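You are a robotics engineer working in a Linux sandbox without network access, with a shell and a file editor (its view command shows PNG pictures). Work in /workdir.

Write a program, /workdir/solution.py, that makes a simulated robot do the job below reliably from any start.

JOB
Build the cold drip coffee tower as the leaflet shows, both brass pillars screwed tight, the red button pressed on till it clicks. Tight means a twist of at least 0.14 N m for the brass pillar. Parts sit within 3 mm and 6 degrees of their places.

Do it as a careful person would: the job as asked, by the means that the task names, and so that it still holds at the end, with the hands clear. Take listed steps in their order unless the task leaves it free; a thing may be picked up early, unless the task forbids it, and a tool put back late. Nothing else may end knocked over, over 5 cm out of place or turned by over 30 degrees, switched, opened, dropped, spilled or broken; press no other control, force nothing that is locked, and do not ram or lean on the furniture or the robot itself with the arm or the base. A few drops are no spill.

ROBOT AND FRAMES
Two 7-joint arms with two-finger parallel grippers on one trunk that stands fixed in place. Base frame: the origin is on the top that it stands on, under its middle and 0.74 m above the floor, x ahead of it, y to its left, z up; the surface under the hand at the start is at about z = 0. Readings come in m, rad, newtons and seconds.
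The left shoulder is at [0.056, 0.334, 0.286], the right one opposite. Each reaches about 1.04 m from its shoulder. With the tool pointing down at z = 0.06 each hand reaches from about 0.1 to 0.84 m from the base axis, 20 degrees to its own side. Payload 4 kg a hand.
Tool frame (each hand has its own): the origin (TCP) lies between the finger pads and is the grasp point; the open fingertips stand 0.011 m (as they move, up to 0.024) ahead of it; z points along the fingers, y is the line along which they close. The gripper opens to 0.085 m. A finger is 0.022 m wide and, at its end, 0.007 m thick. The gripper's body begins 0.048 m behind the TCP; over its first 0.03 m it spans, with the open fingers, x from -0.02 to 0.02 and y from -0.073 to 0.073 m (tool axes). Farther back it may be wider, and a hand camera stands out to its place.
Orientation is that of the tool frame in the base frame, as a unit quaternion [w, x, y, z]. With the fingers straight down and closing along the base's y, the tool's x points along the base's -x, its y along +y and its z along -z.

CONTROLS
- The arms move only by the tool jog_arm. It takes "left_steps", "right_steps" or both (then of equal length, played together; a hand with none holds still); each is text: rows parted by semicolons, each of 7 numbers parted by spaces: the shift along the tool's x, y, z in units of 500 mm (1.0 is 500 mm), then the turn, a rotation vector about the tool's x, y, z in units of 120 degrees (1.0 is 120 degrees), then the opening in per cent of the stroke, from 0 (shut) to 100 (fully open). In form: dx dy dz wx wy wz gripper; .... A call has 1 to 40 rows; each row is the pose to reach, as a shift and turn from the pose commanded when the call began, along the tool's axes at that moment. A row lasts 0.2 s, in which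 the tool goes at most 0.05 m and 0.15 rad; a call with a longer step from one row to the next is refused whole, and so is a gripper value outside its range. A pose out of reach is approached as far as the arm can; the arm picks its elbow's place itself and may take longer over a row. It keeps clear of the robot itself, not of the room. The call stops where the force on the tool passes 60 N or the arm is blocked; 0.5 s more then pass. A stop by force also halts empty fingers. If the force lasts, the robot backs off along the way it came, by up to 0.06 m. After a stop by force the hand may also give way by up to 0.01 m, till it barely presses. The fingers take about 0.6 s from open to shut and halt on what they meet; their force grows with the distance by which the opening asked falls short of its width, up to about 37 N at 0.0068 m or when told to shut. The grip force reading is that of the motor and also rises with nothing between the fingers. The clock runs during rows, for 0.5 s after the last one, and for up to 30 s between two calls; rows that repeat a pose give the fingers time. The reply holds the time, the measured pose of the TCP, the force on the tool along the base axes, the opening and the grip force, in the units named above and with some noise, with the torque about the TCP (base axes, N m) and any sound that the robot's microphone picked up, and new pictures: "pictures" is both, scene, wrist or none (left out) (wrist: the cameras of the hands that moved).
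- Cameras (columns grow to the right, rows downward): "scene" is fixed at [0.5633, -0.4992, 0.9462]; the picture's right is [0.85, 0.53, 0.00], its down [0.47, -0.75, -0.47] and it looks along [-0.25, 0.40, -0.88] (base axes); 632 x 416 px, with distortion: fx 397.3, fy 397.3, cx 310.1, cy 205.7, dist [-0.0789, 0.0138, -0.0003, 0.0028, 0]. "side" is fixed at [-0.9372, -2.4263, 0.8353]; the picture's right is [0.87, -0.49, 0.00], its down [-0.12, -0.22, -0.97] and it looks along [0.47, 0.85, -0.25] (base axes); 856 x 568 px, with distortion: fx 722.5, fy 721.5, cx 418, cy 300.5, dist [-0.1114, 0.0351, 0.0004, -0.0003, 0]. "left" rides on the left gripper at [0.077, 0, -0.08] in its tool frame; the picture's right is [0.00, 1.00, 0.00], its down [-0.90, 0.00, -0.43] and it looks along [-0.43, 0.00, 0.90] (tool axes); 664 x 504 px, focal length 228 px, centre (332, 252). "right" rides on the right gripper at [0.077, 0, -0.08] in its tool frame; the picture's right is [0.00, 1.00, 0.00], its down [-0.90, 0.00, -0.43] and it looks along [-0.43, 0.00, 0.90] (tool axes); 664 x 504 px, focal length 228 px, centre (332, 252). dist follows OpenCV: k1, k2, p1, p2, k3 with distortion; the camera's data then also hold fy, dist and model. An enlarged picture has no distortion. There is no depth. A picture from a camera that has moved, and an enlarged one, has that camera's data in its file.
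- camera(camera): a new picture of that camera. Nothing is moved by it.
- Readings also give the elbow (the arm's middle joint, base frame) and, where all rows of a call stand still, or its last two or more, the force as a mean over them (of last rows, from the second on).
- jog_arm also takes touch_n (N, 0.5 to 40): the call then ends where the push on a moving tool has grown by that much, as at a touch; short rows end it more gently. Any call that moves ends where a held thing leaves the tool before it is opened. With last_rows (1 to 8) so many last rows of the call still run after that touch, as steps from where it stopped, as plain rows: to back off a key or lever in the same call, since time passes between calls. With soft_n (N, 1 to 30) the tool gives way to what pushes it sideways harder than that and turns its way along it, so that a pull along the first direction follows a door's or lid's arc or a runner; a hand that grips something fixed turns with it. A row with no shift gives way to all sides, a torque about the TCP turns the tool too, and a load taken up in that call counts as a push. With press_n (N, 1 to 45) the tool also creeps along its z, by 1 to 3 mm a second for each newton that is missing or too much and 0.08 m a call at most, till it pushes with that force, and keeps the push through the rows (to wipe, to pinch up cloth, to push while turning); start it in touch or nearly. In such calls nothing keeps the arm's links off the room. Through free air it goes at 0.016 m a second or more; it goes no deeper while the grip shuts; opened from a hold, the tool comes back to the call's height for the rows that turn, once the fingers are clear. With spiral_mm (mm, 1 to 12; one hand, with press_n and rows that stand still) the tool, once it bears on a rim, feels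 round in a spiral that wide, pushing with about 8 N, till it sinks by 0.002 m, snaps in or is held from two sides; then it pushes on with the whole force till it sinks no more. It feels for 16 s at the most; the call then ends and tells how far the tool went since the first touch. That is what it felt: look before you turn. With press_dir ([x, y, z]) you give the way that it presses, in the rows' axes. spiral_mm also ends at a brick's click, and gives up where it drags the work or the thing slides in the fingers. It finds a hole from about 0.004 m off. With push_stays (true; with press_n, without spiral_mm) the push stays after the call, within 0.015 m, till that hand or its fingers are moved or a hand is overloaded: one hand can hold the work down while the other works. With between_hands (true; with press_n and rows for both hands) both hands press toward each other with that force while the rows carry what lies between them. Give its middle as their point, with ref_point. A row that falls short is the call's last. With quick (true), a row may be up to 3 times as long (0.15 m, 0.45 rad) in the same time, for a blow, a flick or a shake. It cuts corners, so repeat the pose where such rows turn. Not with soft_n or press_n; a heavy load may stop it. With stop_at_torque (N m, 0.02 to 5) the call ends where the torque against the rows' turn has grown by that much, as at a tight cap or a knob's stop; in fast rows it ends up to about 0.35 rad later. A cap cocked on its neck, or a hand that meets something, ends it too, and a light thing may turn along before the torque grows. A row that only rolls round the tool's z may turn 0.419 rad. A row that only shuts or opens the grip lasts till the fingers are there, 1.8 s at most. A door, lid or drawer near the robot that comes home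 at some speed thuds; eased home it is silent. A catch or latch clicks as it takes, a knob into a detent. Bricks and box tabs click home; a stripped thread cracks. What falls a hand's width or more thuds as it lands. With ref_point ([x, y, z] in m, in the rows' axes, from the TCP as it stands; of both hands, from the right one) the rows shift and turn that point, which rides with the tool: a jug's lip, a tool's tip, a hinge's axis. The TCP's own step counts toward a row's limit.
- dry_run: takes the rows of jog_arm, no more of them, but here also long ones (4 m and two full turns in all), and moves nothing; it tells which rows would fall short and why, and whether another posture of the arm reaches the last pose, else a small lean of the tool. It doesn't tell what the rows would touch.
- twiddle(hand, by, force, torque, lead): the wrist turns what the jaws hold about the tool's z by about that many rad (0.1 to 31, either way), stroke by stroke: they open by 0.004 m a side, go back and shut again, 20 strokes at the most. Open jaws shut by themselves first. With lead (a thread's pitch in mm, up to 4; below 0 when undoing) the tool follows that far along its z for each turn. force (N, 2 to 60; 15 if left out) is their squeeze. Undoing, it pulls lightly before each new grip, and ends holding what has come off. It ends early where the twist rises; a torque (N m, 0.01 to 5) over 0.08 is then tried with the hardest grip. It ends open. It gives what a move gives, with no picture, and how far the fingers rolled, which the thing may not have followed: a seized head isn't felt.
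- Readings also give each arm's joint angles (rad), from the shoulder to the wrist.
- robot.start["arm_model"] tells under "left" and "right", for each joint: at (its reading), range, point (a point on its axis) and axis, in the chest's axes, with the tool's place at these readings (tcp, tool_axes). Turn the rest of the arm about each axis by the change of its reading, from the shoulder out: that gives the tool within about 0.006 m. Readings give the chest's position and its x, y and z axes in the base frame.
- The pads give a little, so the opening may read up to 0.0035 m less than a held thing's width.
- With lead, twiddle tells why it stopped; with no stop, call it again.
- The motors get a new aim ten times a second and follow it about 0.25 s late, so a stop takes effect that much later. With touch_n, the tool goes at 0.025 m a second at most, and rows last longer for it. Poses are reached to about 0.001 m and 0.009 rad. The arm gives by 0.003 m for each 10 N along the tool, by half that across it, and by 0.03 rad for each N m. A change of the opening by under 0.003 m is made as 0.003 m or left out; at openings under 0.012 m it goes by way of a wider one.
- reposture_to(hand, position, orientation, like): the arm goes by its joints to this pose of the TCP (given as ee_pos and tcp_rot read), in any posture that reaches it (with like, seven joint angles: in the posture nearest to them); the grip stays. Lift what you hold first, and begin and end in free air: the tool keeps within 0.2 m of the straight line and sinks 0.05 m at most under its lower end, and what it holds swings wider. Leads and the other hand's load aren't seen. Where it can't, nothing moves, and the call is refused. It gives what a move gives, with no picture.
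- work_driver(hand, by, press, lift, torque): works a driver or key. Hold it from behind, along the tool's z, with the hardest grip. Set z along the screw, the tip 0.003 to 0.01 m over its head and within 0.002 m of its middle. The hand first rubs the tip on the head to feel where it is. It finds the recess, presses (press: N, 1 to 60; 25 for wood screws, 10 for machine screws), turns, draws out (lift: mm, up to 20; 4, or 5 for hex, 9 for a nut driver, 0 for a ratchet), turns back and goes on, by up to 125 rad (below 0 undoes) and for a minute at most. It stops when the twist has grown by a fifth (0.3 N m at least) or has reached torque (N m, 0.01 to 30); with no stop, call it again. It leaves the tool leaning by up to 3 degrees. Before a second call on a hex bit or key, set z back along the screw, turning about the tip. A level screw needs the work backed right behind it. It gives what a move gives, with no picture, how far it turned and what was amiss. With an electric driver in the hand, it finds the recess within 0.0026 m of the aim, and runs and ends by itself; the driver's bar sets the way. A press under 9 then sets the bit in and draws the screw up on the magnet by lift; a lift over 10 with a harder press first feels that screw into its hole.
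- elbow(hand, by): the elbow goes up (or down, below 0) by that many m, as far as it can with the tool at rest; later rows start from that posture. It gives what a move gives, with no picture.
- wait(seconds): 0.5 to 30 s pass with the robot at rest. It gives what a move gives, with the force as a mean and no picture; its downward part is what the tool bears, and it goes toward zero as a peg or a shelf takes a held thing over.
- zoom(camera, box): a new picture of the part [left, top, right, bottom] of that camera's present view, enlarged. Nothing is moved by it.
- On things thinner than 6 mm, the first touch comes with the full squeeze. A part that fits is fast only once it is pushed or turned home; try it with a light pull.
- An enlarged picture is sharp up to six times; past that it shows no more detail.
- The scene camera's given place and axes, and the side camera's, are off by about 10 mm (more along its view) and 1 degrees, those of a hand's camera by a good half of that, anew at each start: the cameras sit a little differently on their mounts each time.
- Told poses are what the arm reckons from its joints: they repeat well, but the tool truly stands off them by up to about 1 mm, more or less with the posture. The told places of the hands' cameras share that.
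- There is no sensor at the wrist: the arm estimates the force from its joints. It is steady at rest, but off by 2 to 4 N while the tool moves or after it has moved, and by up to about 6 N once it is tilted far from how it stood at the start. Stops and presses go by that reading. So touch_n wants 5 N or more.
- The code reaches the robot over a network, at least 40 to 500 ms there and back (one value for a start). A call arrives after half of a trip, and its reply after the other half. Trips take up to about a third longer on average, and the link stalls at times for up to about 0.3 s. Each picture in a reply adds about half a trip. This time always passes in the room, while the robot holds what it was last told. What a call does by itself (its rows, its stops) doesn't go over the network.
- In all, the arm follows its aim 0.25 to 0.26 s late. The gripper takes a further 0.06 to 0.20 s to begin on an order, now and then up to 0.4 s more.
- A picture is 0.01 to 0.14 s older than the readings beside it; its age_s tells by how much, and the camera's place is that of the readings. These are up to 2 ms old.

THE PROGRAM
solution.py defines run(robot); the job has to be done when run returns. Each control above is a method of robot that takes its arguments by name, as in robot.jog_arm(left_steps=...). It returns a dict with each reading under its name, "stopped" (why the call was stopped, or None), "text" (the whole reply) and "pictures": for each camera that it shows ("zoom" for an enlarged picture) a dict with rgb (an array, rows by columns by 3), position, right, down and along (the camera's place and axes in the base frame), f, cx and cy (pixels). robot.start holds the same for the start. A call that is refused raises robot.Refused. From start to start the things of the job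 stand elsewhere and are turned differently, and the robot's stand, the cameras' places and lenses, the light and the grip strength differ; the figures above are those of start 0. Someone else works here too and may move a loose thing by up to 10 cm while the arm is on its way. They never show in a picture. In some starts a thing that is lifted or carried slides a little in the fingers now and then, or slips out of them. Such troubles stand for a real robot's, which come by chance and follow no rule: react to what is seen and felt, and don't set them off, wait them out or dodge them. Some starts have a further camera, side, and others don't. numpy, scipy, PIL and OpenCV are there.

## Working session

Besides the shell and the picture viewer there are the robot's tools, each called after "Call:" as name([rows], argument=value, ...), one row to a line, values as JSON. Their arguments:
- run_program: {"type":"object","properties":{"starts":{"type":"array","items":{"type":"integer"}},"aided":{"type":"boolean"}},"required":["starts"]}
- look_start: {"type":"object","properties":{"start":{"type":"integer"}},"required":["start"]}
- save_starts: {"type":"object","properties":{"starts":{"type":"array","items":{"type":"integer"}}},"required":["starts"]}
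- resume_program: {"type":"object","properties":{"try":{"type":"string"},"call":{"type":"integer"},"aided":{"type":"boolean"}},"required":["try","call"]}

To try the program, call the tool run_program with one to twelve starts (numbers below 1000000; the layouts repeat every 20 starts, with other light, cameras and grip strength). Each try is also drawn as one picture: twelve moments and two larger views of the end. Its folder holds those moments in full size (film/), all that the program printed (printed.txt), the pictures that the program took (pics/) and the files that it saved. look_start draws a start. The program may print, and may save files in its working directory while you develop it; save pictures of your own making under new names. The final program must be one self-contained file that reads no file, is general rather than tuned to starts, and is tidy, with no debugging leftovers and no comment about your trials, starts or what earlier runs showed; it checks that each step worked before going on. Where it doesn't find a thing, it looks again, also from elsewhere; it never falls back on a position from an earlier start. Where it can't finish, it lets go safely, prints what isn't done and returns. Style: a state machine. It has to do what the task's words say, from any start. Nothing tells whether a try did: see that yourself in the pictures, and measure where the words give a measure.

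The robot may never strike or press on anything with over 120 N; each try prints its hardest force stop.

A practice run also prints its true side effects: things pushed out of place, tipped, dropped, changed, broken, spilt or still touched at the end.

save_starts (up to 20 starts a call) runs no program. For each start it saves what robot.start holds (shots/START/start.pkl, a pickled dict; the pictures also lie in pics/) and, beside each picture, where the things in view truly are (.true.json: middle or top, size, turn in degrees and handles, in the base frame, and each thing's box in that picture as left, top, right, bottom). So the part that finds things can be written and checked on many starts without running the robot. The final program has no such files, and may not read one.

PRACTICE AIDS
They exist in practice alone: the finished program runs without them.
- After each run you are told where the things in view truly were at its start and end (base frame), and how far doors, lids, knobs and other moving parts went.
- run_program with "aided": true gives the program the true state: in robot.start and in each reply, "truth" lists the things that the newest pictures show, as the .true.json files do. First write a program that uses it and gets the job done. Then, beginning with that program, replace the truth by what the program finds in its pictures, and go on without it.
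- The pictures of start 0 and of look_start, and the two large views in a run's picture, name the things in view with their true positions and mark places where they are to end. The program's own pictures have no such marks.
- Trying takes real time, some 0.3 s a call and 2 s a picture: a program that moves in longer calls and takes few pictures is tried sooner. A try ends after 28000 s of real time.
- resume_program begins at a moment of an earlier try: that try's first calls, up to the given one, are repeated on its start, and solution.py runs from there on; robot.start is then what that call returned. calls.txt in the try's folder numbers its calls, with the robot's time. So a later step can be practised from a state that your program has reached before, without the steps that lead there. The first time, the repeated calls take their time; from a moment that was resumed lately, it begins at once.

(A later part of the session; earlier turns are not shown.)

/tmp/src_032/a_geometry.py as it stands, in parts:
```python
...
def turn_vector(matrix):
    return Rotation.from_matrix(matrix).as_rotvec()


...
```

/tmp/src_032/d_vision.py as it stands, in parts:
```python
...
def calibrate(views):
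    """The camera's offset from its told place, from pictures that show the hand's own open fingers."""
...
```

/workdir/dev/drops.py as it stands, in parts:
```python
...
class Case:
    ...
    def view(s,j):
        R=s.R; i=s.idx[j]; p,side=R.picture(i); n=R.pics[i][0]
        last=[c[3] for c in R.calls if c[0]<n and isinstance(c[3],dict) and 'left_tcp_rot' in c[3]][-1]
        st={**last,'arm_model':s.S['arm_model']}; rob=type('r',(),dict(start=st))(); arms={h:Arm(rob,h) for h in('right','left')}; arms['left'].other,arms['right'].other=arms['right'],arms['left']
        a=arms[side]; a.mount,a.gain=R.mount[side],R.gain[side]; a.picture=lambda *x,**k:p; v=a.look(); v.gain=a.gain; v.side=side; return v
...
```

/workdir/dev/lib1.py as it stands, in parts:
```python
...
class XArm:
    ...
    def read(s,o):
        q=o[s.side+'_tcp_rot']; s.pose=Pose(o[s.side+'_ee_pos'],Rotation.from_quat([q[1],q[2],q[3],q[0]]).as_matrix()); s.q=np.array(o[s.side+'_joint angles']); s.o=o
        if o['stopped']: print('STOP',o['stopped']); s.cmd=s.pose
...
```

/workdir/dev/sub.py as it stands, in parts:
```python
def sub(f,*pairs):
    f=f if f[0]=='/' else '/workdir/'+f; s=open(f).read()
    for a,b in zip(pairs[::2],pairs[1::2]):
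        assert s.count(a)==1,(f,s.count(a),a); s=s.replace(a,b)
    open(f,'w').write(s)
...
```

```bash
cd /workdir; pgrep -af synth.py; wc -l /tmp/synth.txt; grep -v ": OK" /tmp/synth.txt | head -20; grep -n "calibrate" src/*.py; grep -n "except" src/*.py
```

```text
5 /tmp/synth.txt
26 cpu 86: carry carafe right yaw 30 lean 32 -> SET_DOWN | set_down carafe right yaw 80 lean 32 -> CHOOSE | carry carafe right yaw 110 lean 17 -> SET_DOWN | set_down carafe right yaw 110 lean 17 -> CHOOSE | OK
29 cpu 36: carry chamber right yaw -90 lean 17 -> SET_DOWN | set_down chamber right yaw -100 lean 17 -> CHOOSE | OK
src/d_vision.py:157:def calibrate(views):
src/g_arm.py:142:    def calibrate_camera(self):
src/g_arm.py:145:        self.mount, _ = calibrate([View(picture, opening=self.opening) for picture in pictures])
src/m_job.py:49:    def calibrate(self):
src/m_job.py:52:            arm.calibrate_camera()
src/m_job.py:39:            except (Trouble, ValueError, self.robot.Refused) as trouble:
src/m_job.py:271:            except Trouble:
```

```bash
cd /workdir; cat /tmp/synth.txt; sed -n 120,200p src/d_vision.py; sed -n 130,155p src/g_arm.py; cat src/m_job.py
```

```text
26 cpu 86: carry carafe right yaw 30 lean 32 -> SET_DOWN | set_down carafe right yaw 80 lean 32 -> CHOOSE | carry carafe right yaw 110 lean 17 -> SET_DOWN | set_down carafe right yaw 110 lean 17 -> CHOOSE | OK
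27 cpu 38: OK
28 cpu 32: OK
29 cpu 36: carry chamber right yaw -90 lean 17 -> SET_DOWN | set_down chamber right yaw -100 lean 17 -> CHOOSE | OK
30 cpu 30: OK
    return first * (x * x - y * y) + second * (2 * x * y)


def image_normals(view, points, tangents):
    uv = view.project(points)
    along = unit(view.project(points + 1e-4 * tangents) - uv)
    return uv, np.stack([-along[:, 1], along[:, 0]], axis=1)


def find_edges(view, uv, normals, reach, brightening=False):
    """For each place, how far along its normal the likeliest edge lies (pixels), and how plain it is."""
    step = 0.5 if reach < 8 else 1.0
    offsets = np.arange(-np.ceil(reach) - 3, np.ceil(reach) + 3.01, step)
    across = normals[:, None, ::-1] * [-1, 1]
    line = uv[:, None] + offsets[:, None] * normals[:, None]
    profile = sum(sample(view.tones, line + k * across, cv2.INTER_CUBIC) for k in (-1.5, 0, 1.5)) / 3
    span = int(round(1 / step))
    slope = (profile[:, 2 * span:] - profile[:, :-2 * span]) / 2
    slope = np.maximum(slope[:, :, 0], 0) if brightening else norm(slope)
    offsets = offsets[span:-span][1:-1]
    before, here, after = slope[:, :-2], slope[:, 1:-1], slope[:, 2:]
    plain = here ** 2 / (here ** 2 + (2.5 * view.grain) ** 2)
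    merit = ((here >= before) & (here > after)) * plain * here ** 0.35 * np.exp(-(offsets / reach) ** 2)
    best = np.argmax(merit, axis=1)[:, None]
    a, b, c, plain, merit = (np.take_along_axis(v, best, 1)[:, 0] for v in (before, here, after, plain, merit))
    found = offsets[best[:, 0]] + step * np.clip(0.5 * (a - c) / np.minimum(a - 2 * b + c, -1e-9), -1, 1)
    return found, plain * (merit > 0) * (np.abs(found) < 1.5 * reach)


def edge_jacobian(view, points, normals, pivot):
    """How the points move along their image normals with a shift, and a turn about the pivot."""
    local = view.camera.local(points)
    inward = -np.sum(normals * local[:, :2], axis=1) / local[:, 2]
    pull = (np.column_stack([normals, inward]) * view.f / local[:, 2:]) @ view.camera.R.T
    return np.hstack([pull, np.cross(points - pivot, pull)])


def calibrate(views):
    """The camera's offset from its told place, from pictures that show the hand's own open fingers."""
    rows = [(np.array(a) + t * np.subtract(b, a), np.subtract(b, a), dark)
            for a, b, dark, count in GRIPPER_EDGES for t in np.linspace(0, 1, count)]
    half = np.array(rows, float) * MM
    points, tangents, dark = np.concatenate([half, half * [1, -1, 1]]).transpose(1, 0, 2)

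    def outline(view, mount):
        view.camera = view.told * mount
        placed = view.tool.apply(points)
        uv, normals = image_normals(view, placed, unit(tangents) @ view.tool.R.T)
        darker = view.project(view.tool.apply(points + 0.1 * dark)) - uv
        return placed, uv, -normals * np.sign(np.sum(darker * normals, axis=1))[:, None]

    steps = np.arange(-21, 21.1, 1.2) * MM
    shifts = np.stack(np.meshgrid(steps, steps, steps), axis=-1).reshape(-1, 3)
    score = 0
    for view in views:
        placed, _, normals = outline(view, Pose())
        light = cv2.GaussianBlur(view.tones[:, :, 0].copy(), (0, 0), 0.011 * view.f)
        slope = cv2.merge([cv2.Sobel(light, cv2.CV_32F, 1, 0), cv2.Sobel(light, cv2.CV_32F, 0, 1)])
        places = (view.project(placed - (part @ view.told.R.T)[:, None]) for part in np.split(shifts, len(steps)))
        score += view.f * np.concatenate([np.sum(np.sum(sample(slope, uv) * normals, axis=2) * view.shows(uv, 0), axis=1)
                                          for uv in places])
    mount = Pose(shifts[np.argmax(score)])
    for reach in (5, 4, 3, 2, 1.5, 1.2, 1, 1, 1):
        stiffness = np.diag([0, 0, 0] + [(reach / np.radians(1.5)) ** 2] * 3)
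        A, b, fitting = stiffness + np.eye(6), stiffness @ np.append(np.zeros(3), -turn_vector(mount.R)), []
        for view in views:
            placed, uv, normals = outline(view, mount)
            pixels = reach * view.f / 228
            found, plain = find_edges(view, uv, normals, pixels, brightening=True)
            weight = plain * view.shows(uv) / (1 + (found / (0.3 * pixels)) ** 2) / 0.3 ** 2
            J = -edge_jacobian(view, placed, normals, view.camera.p) @ np.kron(np.eye(2), view.told.R)
            A, b = A + J.T @ (J * weight[:, None]), b + J.T @ (weight * found)
            fitting.append(np.mean((np.abs(found) < 0.004 * view.f) & (plain > 0.3)))
        change = np.linalg.solve(A, b)
        mount = Pose(mount.p + change[:3], turn(change[3:]) @ mount.R)
    return mount, float(np.mean(fitting))


def white_balance(view):
    """The gains of red, green and blue that give the table's wood its known colour."""
    table = ground_grid((0.05, -0.5), (0.62, 0.5), 0.01).reshape(-1, 3)
    def lower(self, height, step=0.002, touch=TOUCH):
        """Goes straight down until the TCP is at a height. Tells whether the hand met something before."""
        return bool(self.jog(self.line(self.aim, self.aim.lifted(height - self.aim.p[2]), step), touch_n=touch))

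    def grip(self, opening):
        self.jog([self.aim], opening)

    def blocks(self):
        """Convex blocks that cover the arm, without its hand."""
        ball = 0.9 * LINK_RADIUS * unit(np.array(list(np.ndindex(3, 3, 3))) - 1.0)
        return [middle + ball for middle in (*self.column, *link_balls(self.joints))]

    def calibrate_camera(self):
        """Learns where the camera sits and how it renders colours. The hand has to be open."""
        pictures = [self.picture(), self.picture(PICTURE * [0.5, 0.75], 2)]
        self.mount, _ = calibrate([View(picture, opening=self.opening) for picture in pictures])
        self.gain = white_balance(View(pictures[0], self.mount, self.opening))

    def picture(self, middle=PICTURE / 2, times=1):
        if times > 1:
            half = PICTURE / 2 / times
            middle = np.clip(middle, half, PICTURE - half)
            box = [float(edge) for edge in (*(middle - half), *(middle + half))]
            picture = self.robot.zoom(camera=self.side, box=box)["pictures"]["zoom"]
        else:
            picture = self.robot.camera(camera=self.side)["pictures"][self.side]


# ------------------------------------------------------------ state machine

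TRIES_A_STEP = 14
TIGHT = 0.2


class State(enum.Enum):
    (CALIBRATE, SURVEY, CHOOSE, SEARCH, APPROACH, LOCATE, PICK, CARRY, SET_DOWN, ALIGN, INSERT, SCREW, CLICK, RELEASE,
     VERIFY, RECOVER, FINISH, DONE) = range(18)


FASTENING = {"pillar": State.SCREW, "button": State.CLICK}


class Goal(enum.Enum):
    """Where a grip can bring a part, and how little that is worth."""
    TOWER, STANDING, LYING = 0, 0.7, 3


class Builder:
    """Builds the tower. Each state is the method of its name, which returns the next state."""

    def __init__(self, robot):
        self.robot, self.scene = robot, Scene()
        self.arms = right, left = Arm(robot, "right"), Arm(robot, "left")
        right.other, left.other = left, right
        self.lookout = Lookout(self.arms, self.scene)
        self.arm, self.step, self.tries, self.fastened, self.misses = right, None, 0, False, []
        self.part = self.plan = self.seat = self.placing = self.gate = None

    def run(self):
        """Goes from state to state. Each going back counts as a try of the step in hand."""
        state = State.CALIBRATE
        while state is not State.DONE:
            try:
                following = getattr(self, state.name.lower())()
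            except (Trouble, ValueError, self.robot.Refused) as trouble:
                print(f"{self.step.name if self.step else 'start'}, {state.name.lower()}: {trouble}")
                if state in (State.APPROACH, State.PICK) and self.plan and not self.arm.load:
                    self.misses.append((self.arm, self.plan))
                following = State.DONE if state is State.FINISH else State.RECOVER if self.step else state
            self.tries += following.value <= state.value
            state = State.FINISH if self.tries > TRIES_A_STEP and following is not State.DONE else following

    # ........................................................ getting the part

    def calibrate(self):
        """Learns the hands' cameras and lifts the hands clear of all."""
        for arm in self.arms:
            arm.calibrate_camera()
            arm.go(arm.aim.lifted(max(0, 0.34 - arm.aim.p[2])))
        return State.SURVEY

    def survey(self):
        """Looks over the whole table, and once more from elsewhere if something doesn't show."""
        missing = self.lookout.survey()
        if "base" in missing:
            self.tries += 4
            raise Trouble("the base is not to be seen")
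        return State.SURVEY if set(missing) - {"leaflet", "ring"} and not self.tries else State.CHOOSE

    def choose(self):
        """Takes up the leaflet's next step."""
        scene = self.scene
        step = next((step for step in STEPS if step.name not in scene.tower), None)
        if step is None:
            return State.FINISH
        if step is not self.step:
            self.step, self.tries, self.fastened, self.misses = step, 0, False, []
        self.seat = scene.seated(step, scene.spots(step))
        if scene.lost_at is not None or not scene.parts(step.kind):
            return State.SEARCH
        self.part = min(scene.parts(step.kind), key=lambda part: norm(part.middle - self.seat.p))
        return State.APPROACH

    def search(self):
        """Looks for the part, whose place is not known. After a search in vain, fainter signs of it will do."""
        thing = self.lookout.find_anew(self.step.kind, self.part, 0.3 if self.tries < 5 else 0.22)
        if not thing:
            self.tries += 3
            raise Trouble("it is nowhere to be seen")
        self.scene.add(thing)
        self.part, self.scene.lost_at = self.scene.loose[-1], None
        return State.APPROACH

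    def approach(self):
        """Chooses the arm and the grip, best one that can also put the part in place, and brings the hand over it."""
        self.plan = None
        for arm in self.arms:
            self.scene.room(arm).raise_elbow()
        ways = [(self.effort(*way), way) for way in itertools.product(self.arms, stances_to(self.part), Goal)]
        for arm, stance, goal in best_first(ways, len(ways)):
            if self.can_take(arm, stance, goal) and self.reach_over(arm, stance):
                return State.LOCATE
        self.tries += 3
        raise Trouble("neither hand can get at it")

    def locate(self):
        """Looks from close by where the part and its neighbours are now."""
        return State.APPROACH if self.lookout.recheck(self.arm, self.part) else State.PICK

    def pick(self):
        """Closes the fingers on the part and lifts it, unless it only waits to be fastened."""
        arm, part, grip = self.arm, self.part, GRIPS[self.part.kind]
        arm.go(drawn_back(part.pose * self.plan.hold, part.top + 0.012))
        if not self.lookout.measure_part(arm, part) and self.tries < TRIES_A_STEP / 2:
            raise Trouble("it doesn't show from just before the fingers")
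        grasp = part.pose * self.plan.hold
        grasp = grasp.lifted(max(0, MM - self.scene.room(arm).headroom(grasp, grip.width * MM)))
        arm.settle(drawn_back(grasp, part.top + 0.008))
        if arm.jog(arm.line(arm.aim, grasp, 0.005), touch_n=12):
            if norm(arm.pose.p - grasp.p) > 0.004:
                raise Trouble("the fingers met something on their way")
            arm.go(arm.aim.lifted(0.002))
        elif part.top - part.bottom < 7 * MM:
            arm.lower(arm.aim.p[2] - 0.005, touch=5)
        arm.grip((grip.width - grip.squeeze) * MM)
        held, self.part = arm.pose.inverse() * part.pose, self.scene.take(part)
        if not -4.5 < arm.opening / MM - grip.width < 2 or not arm.holding:
            self.scene.lost_at = part.middle
            raise Trouble(f"the fingers closed to {arm.opening / MM:.0f} mm, not on it")
        arm.load, arm.slid = self.part.at(held.moved(-EY * held.apply(UP * grip.tips * MM)[1])), 0.0
        if part.kind in FASTENING and norm(part.pose.p - self.seat.p) < 0.01 and part.pose.tilt < 0.15:
            arm.lower(arm.aim.p[2] - 0.003)
            return FASTENING[part.kind]
        arm.go(picked_up(part, arm.aim), step=0.015)
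        return State.CARRY

    # ..................................................... putting it in place

    def carry(self):
        """Brings the part over the tower, a little aside so that the camera sees where it is to go."""
        arm, lookout = self.arm, self.lookout
        lookout.measure_load(arm)
        self.seat = self.scene.seated(self.step, self.scene.spots(self.step))
        rows = self.way_to_tower() or lookout.park(arm.other, arm.pose.p) and self.way_to_tower()
        if not rows:
            self.misses.append((arm, self.plan))
            return State.SET_DOWN
        arm.travel(rows)
        lookout.watch(arm.other, np.mean(self.scene.spots(self.step), axis=0))
        return State.ALIGN

    def set_down(self):
        """Stands or lays the part on a free place of the table, or else puts it back, to take it anew."""
        arm, room = self.arm, self.scene.room(self.arm)
        places = [place for goal in (Goal.STANDING, Goal.LYING) for place in self.places(arm, arm.load, goal)]
        for place in (*places, self.part.pose):
            hands = placings(room, arm.load, place)
            found = room.route([(hand.lifted(0.02 + arm.slack), arm.opening, [hand]) for hand in hands])
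            if found:
                place = hands[found[0]] * arm.load.pose
                arm.travel(found[1])
                self.lookout.measure_load(arm)
                hand = place * arm.load.pose.inverse()
                arm.settle(hand.lifted(arm.aim.p[2] - hand.p[2]))
                arm.lower(hand.p[2] - 0.003)
                self.scene.add(self.part.at(place))
                self.let_go(TRAVEL_HEIGHT)
                return State.CHOOSE
        raise Trouble("the hand finds no way to put it down")

    def align(self):
        """Measures the mates, brings the part just over them and measures how it sits in the fingers."""
        arm, step, lookout = self.arm, self.step, self.lookout
        lookout.measure_load(arm)
        if lookout.track_tower(arm):
            return State.CARRY
        self.seat = self.scene.seated(step, [lookout.measure_mate(arm, mate) for mate in step.mates])
        self.gate = self.seat.lifted(step.guided * MM)
        if step.gate:
            self.gate = Pose(lookout.measure_mate(arm, step.gate) - UP * LID_BORE, self.seat.R)
        hover = self.hand_for(self.gate).lifted(0.008)
        arm.settle(hover.lifted(max(0, arm.aim.p[2] - hover.p[2])), ROW_SHIFT)
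        if arm.lower(hover.p[2], 0.005):
            arm.go(arm.aim.lifted(0.008))
        lookout.measure_load(arm, from_side=True)
        return State.INSERT

    def insert(self):
        """Lowers the part into its place until it bears, and feels for the way in where it bears too soon."""
        arm, step = self.arm, self.step
        arm.settle(self.hand_for(self.gate).lifted(0.003), touch_n=12)
        arm.heard = ""
        if step.gate:
            self.feed(self.gate.lifted(-0.008), 0)
            arm.settle(self.hand_for(self.seat).lifted((step.guided + 3) * MM), 0.003)
        end = self.seat.lifted(step.short * MM)
        lacking = self.lowest_tips() - finger_tips(self.hand_for(end), arm.opening)
        if lacking < 0:
            self.feed(end, min(0.004 + max(0, arm.slid), -lacking))
        elif arm.lower(self.hand_for(end).p[2] + lacking):
            raise Trouble("it met the chamber's rim")
        return FASTENING.get(step.kind, State.RELEASE)

    def screw(self):
        """Turns the pillar down its stud until it is tight. A leaning hand can't, and takes it anew."""
        arm = self.arm
        arm.load = None
        for _ in range(5 if angle_between(arm.pose.axis, -UP) < 0.12 else 0):
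            stop = arm.command(self.robot.twiddle, hand=arm.side, by=31, force=20, torque=TIGHT, lead=1.5)
            arm.asked, self.fastened = arm.opening, "torque asked" in (stop or "")
            if self.fastened or arm.opening < 0.01 or arm.pose.p[2] < (self.seat * self.plan.hold).p[2] - 0.006:
                break
        return State.RELEASE

    def click(self):
        """Presses the button onto the rod until it has snapped on. If it doesn't, it is put down and taken anew."""
        arm = self.arm
        for push in (12, 22, 32):
            if "snap" not in arm.heard:
                arm.lower(arm.aim.p[2] - 0.006 - 0.0003 * push, touch=push)
        self.fastened |= "snap" in arm.heard
        if self.fastened:
            return State.RELEASE
        arm.go(arm.aim.lifted(FIRST_LIFT), step=0.01)
        return State.SET_DOWN

    def release(self):
        """Opens the fingers and draws the hand up and away."""
        self.let_go(max(self.scene.top, self.part.at(self.seat).top) + 0.02)
        return State.VERIFY

    def verify(self):
        """Sees whether the part sits where it should; in doubt, again from another side, as the tower stands now."""
        arm, part = self.arm, self.part.at(self.seat)
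        on_tower = self.scene.platform.pose.inverse() * self.seat
        arm.grip(FULL_OPENING)
        for widely in (False, True):
            if widely:
                self.lookout.hover(arm, part.middle, (60, -60, 120, -120, 0))
                board, sure = self.lookout.refit_tower(arm, part)
                if sure > LIKELY:
                    self.scene.move_tower(board.pose)
                self.seat = part.pose = self.scene.platform.pose * on_tower
            seen, sure = self.lookout.inspect(arm, part, widely)
            if sure > FAINT and sits(seen, part, self.scene.platform) and self.fastened == (part.kind in FASTENING):
                self.scene.tower[self.step.name] = part.at(settled(seen, part))
                return State.CHOOSE
        if sure > 0.2:
            self.scene.loose.append(seen)
        else:
            self.scene.lost_at = part.middle
        raise Trouble("it isn't firmly in its place yet")

    # ....................................................... mishaps, the end

    def recover(self):
        """Draws the hand back, with the part if it still has it. A part that won't go in is taken anew."""
        arm = self.arm
        if arm.load and arm.holding:
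            arm.go(arm.aim.lifted(np.clip(self.scene.top + 0.04 - arm.held.bottom, 0, 0.05)), step=0.01)
            return State.SET_DOWN if self.tries % 3 == 2 and arm.load.kind != "rod" else State.CARRY
        if arm.load and norm((arm.held.pose.p - self.seat.p)[:2]) < 0.015:
            return State.RELEASE
        if arm.load:
            self.scene.lost_at, arm.load = arm.held.middle, None
        arm.grip(max(arm.opening, GRIPS[self.step.kind].width * MM + LET_GO))
        arm.go(drawn_back(arm.aim, TRAVEL_HEIGHT))
        return State.CHOOSE

    def finish(self):
        """Tells what is left undone, puts down what a hand still holds and clears the hands."""
        left = [step.name for step in STEPS if step.name not in self.scene.tower]
        print("Not done: " + ", ".join(left) if left else "The tower is built.")
        if self.arm.load:
            try:
                self.set_down()
            except Trouble:
                self.arm.lower(0.025, 0.005)
                self.let_go(TRAVEL_HEIGHT)
        for arm in self.arms:
            self.lookout.park(arm)
        return State.DONE

    # ................................................................ helpers

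    def effort(self, arm, stance, goal):
        """What speaks against a way of taking the part: an odd stance, a lesser goal, the far arm, earlier misses."""
        missed = sum(0.2 + 0.3 * (plan.stance == stance) for tried, plan in self.misses if tried is arm)
        inward = (self.seat.p - self.part.middle) @ arm.outward
        odd = abs(stance.lean) + 25 * abs(stance.along) + 6 * (stance.gap == SNUG)
        return odd + goal.value + 0.55 * inward + missed

    def places(self, arm, load, goal):
        """The poses in which the part, held as that load, would be at a goal."""
        if goal is Goal.TOWER:
            return [self.seat]
        free = free_places(self.scene, arm, self.part)
        if goal is Goal.STANDING:
            return [upright(place) for place in free if load.kind != "rod"]
        return [laid_down(load, place) for place in free if self.part.pose.tilt > ON_ITS_SIDE and load.shape.round]

    def can_take(self, arm, stance, goal):
        """Whether the hand, in that stance, could take the part and bring it to the goal."""
        room = self.scene.room(arm, self.part, alone=True)
        plans = grips(room, self.part, stance, self.misses)
        if not plans:
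            return False
        load, floor = Thing(self.step.kind, plans[0].hold.inverse()), self.lowest_tips() * (goal is Goal.TOWER)
        return (any(placings(room, load, place, floor) for place in self.places(arm, load, goal)[:3])
                and self.way_to_part(arm, plans, alone=True))

    def reach_over(self, arm, stance):
        """Brings the hand over the part, if a way is free once the other hand watches the tower or is parked."""
        scene, lookout = self.scene, self.lookout
        for make_way, spot in ((lookout.watch, np.mean(scene.spots(self.step), axis=0)), (lookout.park, self.part.middle)):
            make_way(arm.other, spot)
            plans = grips(scene.room(arm, self.part), self.part, stance, self.misses)
            found = self.way_to_part(arm, plans)
            if found:
                self.arm, self.plan = arm, plans[found[0]]
                arm.travel(found[1], self.plan.opening)
                return True
        return False

    def way_to_part(self, arm, plans, alone=False):
        goals = [(lookout_over(self.part, plan.hold), plan.opening, [grasp, picked_up(self.part, grasp)])
                 for plan in plans for grasp in [self.part.pose * plan.hold]]
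        return self.scene.room(arm, alone=alone).route(goals)

    def way_to_tower(self):
        """Chooses how the hand is to stand at the part's place. Returns the rows that lead near it, if any do."""
        arm, room, goals = self.arm, self.scene.room(self.arm), []
        for hand in placings(room, arm.load, self.seat, self.lowest_tips()):
            over = hand.lifted(self.scene.top + 0.01 + arm.slack - min(self.seat.p[2], hand_corners(hand, 0)[:, 2].min()))
            ahead, beside = unit(np.cross(over.R[:, 1], UP)), over.R[:, 1]
            plain = self.part.shape.round and over.R[2, 0] < 0.85
            asides = [0.06 * ahead] if plain else [0.03 * ahead + side * beside for side in (0.06, -0.06)]
            goals += [(over.moved(aside), arm.opening, [over, hand]) for aside in asides
                      if room.gap(over.moved(aside), arm.opening, arm.load) > 0.008]
        found = room.route(goals)
        if found:
            self.placing = goals[found[0]][2][-1] * arm.load.pose
        return found and found[1]

    def hand_for(self, place):
        """The pose of the hand that has its load at a place, turned about its axis as was planned."""
        spin = wrap(self.placing.yaw - place.yaw)
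        if not self.part.shape.round:
            spin = np.pi * round(spin / np.pi)
        return place.turned(UP * spin) * self.arm.load.pose.inverse()

    def lowest_tips(self):
        """How low the finger tips may go: they don't fit into the chamber with the filter."""
        return self.scene.tower["chamber"].top + 1.5 * MM if self.step.kind == "filter" else 0.0

    def feed(self, place, beyond):
        """Lowers the load to a place, or up to so much farther until it bears. Where it bears too soon, and not
        because it has slid in the fingers, the hand feels for the way in."""
        def early():
            return arm.pose.p[2] - self.hand_for(place).p[2] - 0.2 * abs(arm.slid)

        arm = self.arm
        for _ in range(2):
            if not arm.lower(self.hand_for(place).p[2] - beyond) or early() < 1.5 * MM:
                return
            self.lookout.measure_load(arm)
            if early() < 1.5 * MM:
                return
            arm.jog([arm.aim] * 3, press_n=10, spiral_mm=3, press_dir=[float(x) for x in -arm.aim.R[2]])
            if early() < 3.5 * MM:
                return
        raise Trouble(f"it stays {early() / MM:.0f} mm above its place")

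    def let_go(self, height):
        """Opens the fingers a little and lifts the hand until all of it is above a height."""
        arm = self.arm
        arm.load = None
        arm.grip(GRIPS[self.step.kind].width * MM + LET_GO)
        arm.go(arm.aim.lifted(max(0, height - hand_corners(arm.aim, arm.opening)[:, 2].min())), step=0.02)


def sits(seen, meant, platform):
    """Whether a part is seen in the place that is meant for it, over its mate or on the tower's axis."""
    aside = min(norm((seen.middle - other.middle)[:2]) for other in (meant, platform))
    above = (seen.middle - meant.middle)[2]
    return (aside < (2.2 if seen.kind == "coaster" else 3) * MM and seen.pose.tilt < 0.09
            and -5 * MM < above < (5 if seen.kind == "rod" else 2.7) * MM)


def settled(seen, meant):
    """The pose to note for a part in its place: as it is seen where it has play, else as it is meant."""
    if seen.kind in ("pillar", "finial"):
        return meant.pose
    return Pose([*seen.pose.p[:2], meant.pose.p[2]], seen.pose.R if seen.kind == "rod" else meant.pose.R)


def run(robot):
    Builder(robot).run()
```

```bash
cd /workdir; cat dev/sub.py; python3 - <<'E'
exec(open('dev/sub.py').read())
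sub('src/d_vision.py',
'''        A, b, fitting = stiffness + np.eye(6), stiffness @ np.append(np.zeros(3), -turn_vector(mount.R)), []
''','''        A, b = stiffness + np.eye(6), stiffness @ np.append(np.zeros(3), -turn_vector(mount.R))
''',
'''            fitting.append(np.mean((np.abs(found) < 0.004 * view.f) & (plain > 0.3)))
''','',
'''    return mount, float(np.mean(fitting))
''','''    return mount
''')
sub('src/g_arm.py','self.mount, _ = calibrate(','self.mount = calibrate(')
sub('src/m_job.py','except (Trouble, ValueError, self.robot.Refused)','except (Trouble, ValueError, cv2.error, self.robot.Refused)')
E
grep -rn "calibrate" dev/*.py | head -20; cat dev/build.py; awk 'length>125{print FILENAME": "FNR": "length}' src/*.py
```

```text
def sub(f,*pairs):
    f=f if f[0]=='/' else '/workdir/'+f; s=open(f).read()
    for a,b in zip(pairs[::2],pairs[1::2]):
        assert s.count(a)==1,(f,s.count(a),a); s=s.replace(a,b)
    open(f,'w').write(s)
def between(f,a,b,new):
    f=f if f[0]=='/' else '/workdir/'+f; s=open(f).read(); i=s.index(a); j=s.index(b,i) if b else len(s); open(f,'w').write(s[:i]+new+s[j:])
dev/common.py:11:    if (d,side) not in _M: _M[d,side]=calibrate([View(pic(f'{d}/pics/000_{side}.png')),View(pic(f'{d}/cal_{side}.png'))])[0]
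dev/common.py:37:        m=calibrate([View(pic(f'{d}/000_{side}.png')),View(pic(f'{d}/{z}_zoom.png'))])[0]
dev/mock.py:33:    b.calibrate=lambda:State.CHOOSE
dev/side.py:19:            t=time.time(); m,q=calibrate([View(pic(f'runs/{d}/pics/000_{s}.png')),View(pic(f'runs/{d}/cal_{s}.png'))]); print(d,s,mstr(m),round(q,2),round(time.time()-t,2))
dev/t_col.py:15:        p=pic(f'shots/{s}/pics/000_{side}.png'); m,q=calibrate([View(p)]); M[s,side]=(m.p,m.R,q); v=View(p,m); w,mat=wood([v])
dev/t_leaf.py:18:        m=calibrate([View(pic(f'{d}/000_{side}.png')),View(pic(f'{d}/{z}_zoom.png'))])[0]
dev/tail_log.py:95:        if name=='calibrate' and 'SNAP' in globals():
dev/tail_survey.py:5:    for A in (R,L): A.calibrate_camera(); A.go(Pose([*A.aim.p[:2],.34],A.aim.R))
"""build.py [tail.py]: concatenates src (+ a dev tail) into solution.py"""
import sys,glob
s=''.join(open(f).read() for f in sorted(glob.glob('/workdir/src/*.py')))
for t in sys.argv[1:]: s+='\n\n'+open(t).read()
open('/workdir/solution.py','w').write(s)
compile(s,'solution.py','exec'); print(len(s.splitlines()),'lines')
```

```bash
cd /workdir; cat dev/tail_log.py; cat dev/synth.py
```

```text
# ======== dev only ========
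import pickle, time, traceback, resource
np.set_printoptions(precision=2,suppress=True,linewidth=200)
cv2.setNumThreads(1)
_LOG=open('log.txt','w',buffering=1)
def log(*a): print(*a,file=_LOG)
def _mm(p): return np.round(np.array(p)*1000,1)
def _t(t): return f'{t.kind}{_mm(t.pose.p)} lean{np.round(np.degrees(t.pose.axis[:2]),1)}'+('' if t.shape.round else f' yaw {np.degrees(t.pose.yaw):.1f}')
_KEYS=('head pan','time:','chest ','left_','right_','left joints','right joints')
class Rec:
    def __init__(s,r): s.r=r; s.start=r.start; s.Refused=r.Refused; s.calls=[]; s.n=globals().get('CALL0',0); s.g={}; s.t=0; s.save('start',{},r.start)
    def save(s,n,k,o): s.calls.append((s.n,n,k,{**o,'pictures':{c:{a:b for a,b in p.items() if a!='rgb'} for c,p in o.get('pictures',{}).items()}}))
    def __getattr__(s,n):
        def f(**k):
            s.n+=1
            try: o=getattr(s.r,n)(**k)
            except s.Refused as e: log(f'  #{s.n} {n} REFUSED {e}'); s.calls.append((s.n,n,k,str(e))); raise
            s.save(n,k,o); s.t=o.get('time',s.t)
            side=k.get('hand') or ('left' if 'left_steps' in k else 'right')
            extra=' | '.join(l for l in o['text'].split('\n') if l and not l.startswith(_KEYS)) if n not in('zoom','camera') else ''
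            extra=extra.replace('the force on the tool changed by as much as was asked; the commanded pose now lies on the row\'s line, as far along as the tool got','TOUCH')
            opts={a:b for a,b in k.items() if not a.endswith('_steps')}
            if n not in('zoom','camera'):
                gf=o[side+'_gripper_force']
                if s.g.get(side,0)>8 and gf<0.7*s.g[side] and any(a.load for a in _B[0].arms): extra+=f' GRIPDIP {s.g[side]}->{gf}'
                s.g[side]=gf
            if n not in('zoom','camera') and (extra or opts or o['stopped']):
                log(f'  #{s.n} t{s.t} {n} {opts} p{_mm(o[side+"_ee_pos"])} F{o[side+"_wrist_force"]} w{o[side+"_grip_width"]*1000:.1f} g{o[side+"_gripper_force"]} {extra}')
            return o
        return f
def _ov(v,things,others,focus=None):
    im=(255*np.clip(v.rgb*v.gain/255,0,1)**.7).astype(np.uint8)[:,:,::-1].copy()
    for t in things:
        p,_,w=seen_edges(v,t,[o for o in others if o.shape is not t.shape or norm(o.pose.p-t.pose.p)>.012],focus)
        for (a,b),ww in zip(v.project(t.pose.apply(p))-.5,w): cv2.circle(im,(int(a*16),int(b*16)),20,(0,255,0) if ww>.9 else (255,255,0) if ww>.4 else (255,0,255),-1,cv2.LINE_AA,4)
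    return im
_FITS=[]; _PIC=[0]; _pic=Arm.picture
def _picture(s,*a,**k):
    p=_pic(s,*a,**k); _PIC[0]+=1; return p
Arm.picture=_picture; _look=Arm.look
def _lookf(s,*a,**k):
    v=_look(s,*a,**k); v.serial=_PIC[0]-1; v.gain=s.gain; return v
Arm.look=_lookf
def _keep(who,thing,out,views,leeway,others,focus):
    T=lambda t:(t.kind,t.pose.p,t.pose.R)
    _FITS.append(dict(n=_B[0].robot.n,who=who,thing=T(thing),out=T(out),leeway=leeway,others=[T(t) for t in others],focus=focus,views=[(v.serial,v.camera.p,v.camera.R,v.gain,cv2.imencode('.png',np.uint16(np.minimum(v.free,6)*1e4))[1].tobytes()) for v in views]))
_LF=[]; _fit=fit; _B=[]; _DEPTH=[0]
def fit(thing,views,leeway,others=(),focus=None):
    out=_fit(thing,views,leeway,others,focus); import sys; who=sys._getframe(1).f_code.co_name
    if who=='refit': who=sys._getframe(2).f_code.co_name
    if who=='fit_load': who='measure_load'
    if who not in('near','is_gone'):
        b=_B[0]; d=out.pose.p-thing.pose.p; e=[round(float(evidence(out,[v],others,focus)),2) for v in views]
        if who!='measure_load' or not _LF: _keep(who,thing,out,views,leeway,others,focus)
        if who=='measure_load': _LF.append((out,e,views,others)); return out
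        log(f'  fit#{b.robot.n} {who} {_t(out)} d{_mm(d)} tool-d{_mm(d@b.arm.pose.R)} ev{e}')
        cv2.imwrite(f'f{b.robot.n:03d}_{who}_{thing.kind}{len(_DEPTH)}.jpg',np.hstack([_ov(v,[out],others,focus) for v in views]),[1,80]); _DEPTH.append(0)
    return out
def _wrap(cls,name,show):
    g=getattr(cls,name)
    def f(s,*a,**k):
        t0=time.time(); o=g(s,*a,**k); m=show(s,o,a)
        if m: log(m,f'[{time.time()-t0:.0f}s]')
        return o
    setattr(cls,name,f)
_wrap(Search,'best',lambda s,o,a:f'  search {s.kind} {o[1]:.2f} '+(_t(o[0]) if o[0] else ''))
_ml=Lookout.measure_load
def ml(s,arm,**k):
    h=arm.held; _LF.clear(); o=_ml(s,arm,**k); n=arm.held; d=n.pose.p-h.pose.p; N=_B[0].robot.n
    log(f'  load#{N} {_t(n)} tool-d{_mm(d@arm.pose.R)} '+' '.join(f'{(t.pose.p-h.pose.p)[2]*1000:.1f}:{e}' for t,e,_,_ in _LF)+(' SLID' if norm(d)>.003 else ''))
    cv2.imwrite(f'f{N:03d}_load_{n.kind}.jpg',np.hstack([_ov(v,[n],_LF[0][3]) for v in _LF[0][2]]),[1,80]); return o
Lookout.measure_load=ml
_gone=is_gone
def is_gone(t,v,o):
    r=_gone(t,v,o)
    if r: log('  GONE',_t(t))
    return r
_near=Search.near
def near(s,*a,**k):
    import sys; o=_near(s,*a,**k)
    if sys._getframe(1).f_code.co_name not in('best','<listcomp>','<genexpr>'): log(f'  near {o[1]:.2f} {_t(o[0])}')
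    return o
Search.near=near
def _snap(b):
    T=lambda t:(t.kind,t.pose.p.tolist(),t.pose.R.tolist()); s=b.scene
    return dict(fixed=[T(t) for t in s.fixed],loose=[T(t) for t in s.loose],tower={k:T(t) for k,t in s.tower.items()},low=s.low.tolist(),high=s.high.tolist(),
                arms=[(a.mount.p.tolist(),a.mount.R.tolist(),np.array(a.gain).tolist(),a.asked,a.aim.p.tolist(),a.aim.R.tolist()) for a in b.arms],call=b.robot.n,arm_model={h:{k:np.array(v).tolist() for k,v in m.items()} for h,m in b.robot.start['arm_model'].items()})
_SNAPS={}
def _state(name):
    g=getattr(Builder,name)
    def f(b):
        if name=='choose' and b.scene.tower:
            _SNAPS[b.robot.n]=_snap(b); pickle.dump(_SNAPS,open('snaps.pkl','wb'))
            if len(b.scene.tower)-1>=globals().get('STOP_AFTER',99): return State.DONE
        if name=='calibrate' and 'SNAP' in globals():
            T=lambda k,p,R:Thing(k,Pose(p,R)); s=b.scene; s.fixed=[T(*t) for t in SNAP['fixed']]; s.loose=[T(*t) for t in SNAP['loose']]; s.tower={k:T(*t) for k,t in SNAP['tower'].items()}; s.low,s.high=np.array(SNAP['low']),np.array(SNAP['high'])
            for t in s.loose: s.rest(t)
            for a,m in zip(b.arms,SNAP['arms']): a.mount=Pose(m[0],m[1]); a.gain=np.array(m[2]); a.asked=m[3]; a.aim=Pose(m[4],m[5]) if len(m)==6 else a.aim
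            return State.CHOOSE
        if name not in('choose',): log(f'{"== " if name=="approach" else ""}{name} {b.step.name if b.step else ""} {b.arm.side} #{b.robot.n} t{b.robot.t} real{time.time()-_T0:.0f} cpu{time.process_time():.0f} mb{resource.getrusage(0).ru_maxrss//1000}')
        try: o=g(b)
        except Exception as e: log('  !!',type(e).__name__,e); raise
        if name in('insert','screw','click') and b.arm.load: log('  RESULT',b.step.name,'off',_mm(b.arm.held.pose.p-b.seat.p))
        if name=='approach': log('  plan',b.arm.side,'yaw',round(np.degrees(Pose(R=b.arm.pose.R@POINTING_DOWN).yaw)),'open',round(b.plan.opening*1000),'q',b.arm.posture)
        if name=='pick': log('  grip',round(b.arm.opening*1000,1))
        if name=='carry': log('  yaw',round(np.degrees(Pose(R=b.arm.pose.R@POINTING_DOWN).yaw)),'q',b.arm.posture,'grip',round(b.arm.opening*1000,1))
        return o
    setattr(Builder,name,f)
for _s in State:
    if _s is not State.DONE: _state(_s.name.lower())
_T0=time.time()
def run(robot):
    r=Rec(robot)
    if 'SNAP' in globals() and 'arm_model' not in r.start: r.start={**r.start,'arm_model':SNAP['arm_model']}
    b=Builder(r); _B.append(b)
    try: b.run()
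    except Exception: log(traceback.format_exc()); print(traceback.format_exc()[-600:])
    finally: pickle.dump(r.calls,open('calls.pkl','wb')); pickle.dump(_FITS,open('fits.pkl','wb'))
"""synth.py FROM TO | synth.py -s N..: plans made-up layouts"""
import sys; _A=sys.argv[1:]
exec(open('/workdir/dev/mock.py').read())
import io,contextlib,multiprocessing as mp
RUNS=[r.split('/')[-1] for r in sorted(glob.glob('/workdir/runs/02[01]_start*'))]+[f'019_start{i}' for i in(2,5,9,16)]
SC='carafe collar chamber spreader seat tank lid button'.split()
if os.path.exists('/tmp/pool.pkl'): POOL=pickle.load(open('/tmp/pool.pkl','rb'))
else:
    POOL=[[],[]]
    for r in RUNS:
        s=mocked(r,0).scene; POOL[0]+=[t.middle[:2] for t in s.loose if t.kind in SC]
        c=[t for t in s.loose if t.kind=='pillar'][0]; POOL[1].append(max((t for t in s.loose if t.kind=='finial'),key=lambda t:norm(t.middle-c.middle)).middle[:2])
    pickle.dump(POOL,open('/tmp/pool.pkl','wb'))
def made(n):
    g=np.random.default_rng(n); b=mocked(RUNS[n%len(RUNS)],0); s=b.scene
    c=[t for t in s.loose if t.kind=='pillar'][0]; fin=max((t for t in s.loose if t.kind=='finial'),key=lambda t:norm(t.middle-c.middle))
    parts=[t for t in s.loose if t.kind in SC or t is fin]; s.loose=[t for t in s.loose if t not in parts]
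    base=s.tower['base']; old=base.pose
    for _ in range(50):
        base.pose=upright(old.p+[*g.uniform(-.02,.02,2),0],g.uniform(0,np.pi))
        if cKDTree(np.concatenate([t.points[:,:2] for t in s.loose+s.fixed if t.kind!='leaflet'])).query(base.points[:,:2])[0].min()>.012: break
    else: base.pose=old
    for t in parts:
        pool=POOL[t is fin]
        for _ in range(2000):
            xy=pool[g.integers(len(pool))]+g.normal(0,.025,2); p=np.r_[xy,0]
            solid=np.concatenate([o.points[:,:2] for o in s.things() if o.kind not in('mat','ring')]); r=t.shape.radius
            ring=[o for o in s.fixed if o.kind=='ring']
            if cKDTree(solid).query(xy)[0]-r<.022 or base.shape.outside(base.pose.local(p[None]))[0]<r+.03 or any(norm(o.pose.p[:2]-xy)<r+.016 for o in ring): continue
            if any(o.kind=='deck' and o.shape.outside(o.pose.local(p[None]))[0]<r+.015 for o in s.loose): continue
            if norm(xy-ROBOT_FEET).min()<.096 or np.any(xy>s.high-.05) or np.any(xy<s.low+.06): continue
            if any(abs(m.shape.outside(m.pose.local(p[None]))[0])<.6*r for m in s.fixed if m.kind=='mat'): continue
            break
        p[2]=support_height(s.fixed,p[None],'part')[0]; t.pose=upright(p); s.loose.append(t)
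    return b
def one(n):
    f=io.StringIO(); t0=time.process_time()
    with contextlib.redirect_stdout(f):
        b=made(n); at={t.kind:(t.middle[:2]*1000).round() for t in b.scene.loose}; b.run()
    L=f.getvalue().split('\n'); odd=[l.strip() for l in L if l and not(l.startswith('  ') and ('LOCATE' in l or 'ALIGN' in l))]
    odd=list(dict.fromkeys(l.split(' [')[0][:70] for l in odd))
    return f'{n} cpu {time.process_time()-t0:.0f}: '+' | '.join(odd).replace('The tower is built.','OK')+(f' AT {(b.part.middle*1000).round()}' if len(b.scene.tower)<18 else '')
if __name__=='__main__' and _A:
    with mp.Pool(2) as p:
        for o in p.imap(one,map(int,_A[1:]) if _A[0]=='-s' else range(int(_A[0]),int(_A[1]))): print(o,flush=True)
```

```bash
cd /workdir; sed -i 's/\.png'"'"'))\])\[0\]/.png'"'"'))])/' dev/common.py; sed -n 9,13p dev/common.py; sed -n 35,39p dev/common.py; sleep 540; cat /tmp/synth.txt | cut -c1-250
```

```text
_M={}
def mount_of(d,side):
    if (d,side) not in _M: _M[d,side]=calibrate([View(pic(f'{d}/pics/000_{side}.png')),View(pic(f'{d}/cal_{side}.png'))])
    return _M[d,side]
def truth(s):
    d=f'runs/006_start{st}/pics'; V=[]
    for side,z in(('right','001'),('left','002')):
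        m=calibrate([View(pic(f'{d}/000_{side}.png')),View(pic(f'{d}/{z}_zoom.png'))])
        g=white_balance(View(pic(f'{d}/000_{side}.png'),m)); V+=[View(pic(f),m,gain=g,robot_blocks=COLS) for f in sorted(glob.glob(f'{d}/0*_{side}.png'))]
    return V
26 cpu 86: carry carafe right yaw 30 lean 32 -> SET_DOWN | set_down carafe right yaw 80 lean 32 -> CHOOSE | carry carafe right yaw 110 lean 17 -> SET_DOWN | set_down carafe right yaw 110 lean 17 -> CHOOSE | OK
27 cpu 38: OK
28 cpu 32: OK
29 cpu 36: carry chamber right yaw -90 lean 17 -> SET_DOWN | set_down chamber right yaw -100 lean 17 -> CHOOSE | OK
30 cpu 30: OK
31 cpu 35: OK
32 cpu 30: OK
33 cpu 37: OK
34 cpu 36: OK
35 cpu 35: OK
36 cpu 29: OK
37 cpu 43: OK
38 cpu 38: OK
39 cpu 36: OK
40 cpu 33: OK
41 cpu 27: OK
42 cpu 33: OK
43 cpu 27: OK
```

```bash
cd /workdir; pkill -f synth.py; sleep 1; python3 dev/build.py; rm -rf /tmp/src_033; cp -r src /tmp/src_033; cp solution.py /tmp/solution_033.py; python3 -m pyflakes solution.py 2>&1 | head; grep -n -i "open(\|pickle\|truth\|start [0-9]\|debug\|TODO" solution.py | head; sed -n 1,60p solution.py; free -m
```

```text
2411 lines
python3.13: No module named pyflakes
"""Builds the cold drip coffee tower, part by part in the order of its leaflet.

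The hands' cameras find the parts by their colours and by fitting their shapes to the edges in the pictures.
For each part a state machine (Builder, at the end of the file) chooses an arm and a grip, looks again, picks
the part up, measures its mate and how it sits in the fingers, sets it in by touch, screws or presses it home
where it needs that, and looks whether it is in its place. What was moved or has slipped is sought anew.

Lengths are in metres and angles in radians, unless a table says otherwise; poses are in the base frame.
"""

import copy
import enum
import functools
import itertools
from typing import NamedTuple

import cv2
import numpy as np
from scipy.spatial import ConvexHull, cKDTree
from scipy.spatial.transform import Rotation

MM = 1e-3
EX, EY, UP = np.eye(3)
POINTING_DOWN = np.diag([-1.0, 1.0, -1.0])


# ------------------------------------------------------------------ geometry

def unit(v):
    v = np.asarray(v, float)
    return v / np.maximum(norm(v), 1e-12)[..., None]


def norm(v):
    return np.sqrt(np.einsum("...i,...i", v, v))


def turn(vector):
    """The rotation matrix (or matrices) of a rotation vector."""
    return Rotation.from_rotvec(vector).as_matrix()


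def turn_vector(matrix):
    return Rotation.from_matrix(matrix).as_rotvec()


def wrap(angle, period=2 * np.pi):
    return (angle + period / 2) % period - period / 2


def angle_between(a, b):
    return float(np.arccos(np.clip(unit(a) @ unit(b), -1, 1)))


def shortest_turn(a, b):
    """The least rotation that takes direction a to direction b."""
    across = np.cross(a, b)
    if norm(across) < 1e-9:
        across = np.cross(a, EX if abs(unit(a)[0]) < 0.9 else EY)
    return turn(unit(across) * angle_between(a, b))
               total        used        free      shared  buff/cache   available
Mem:            3984         442        3314          13         517        3541
Swap:              0           0           0
```

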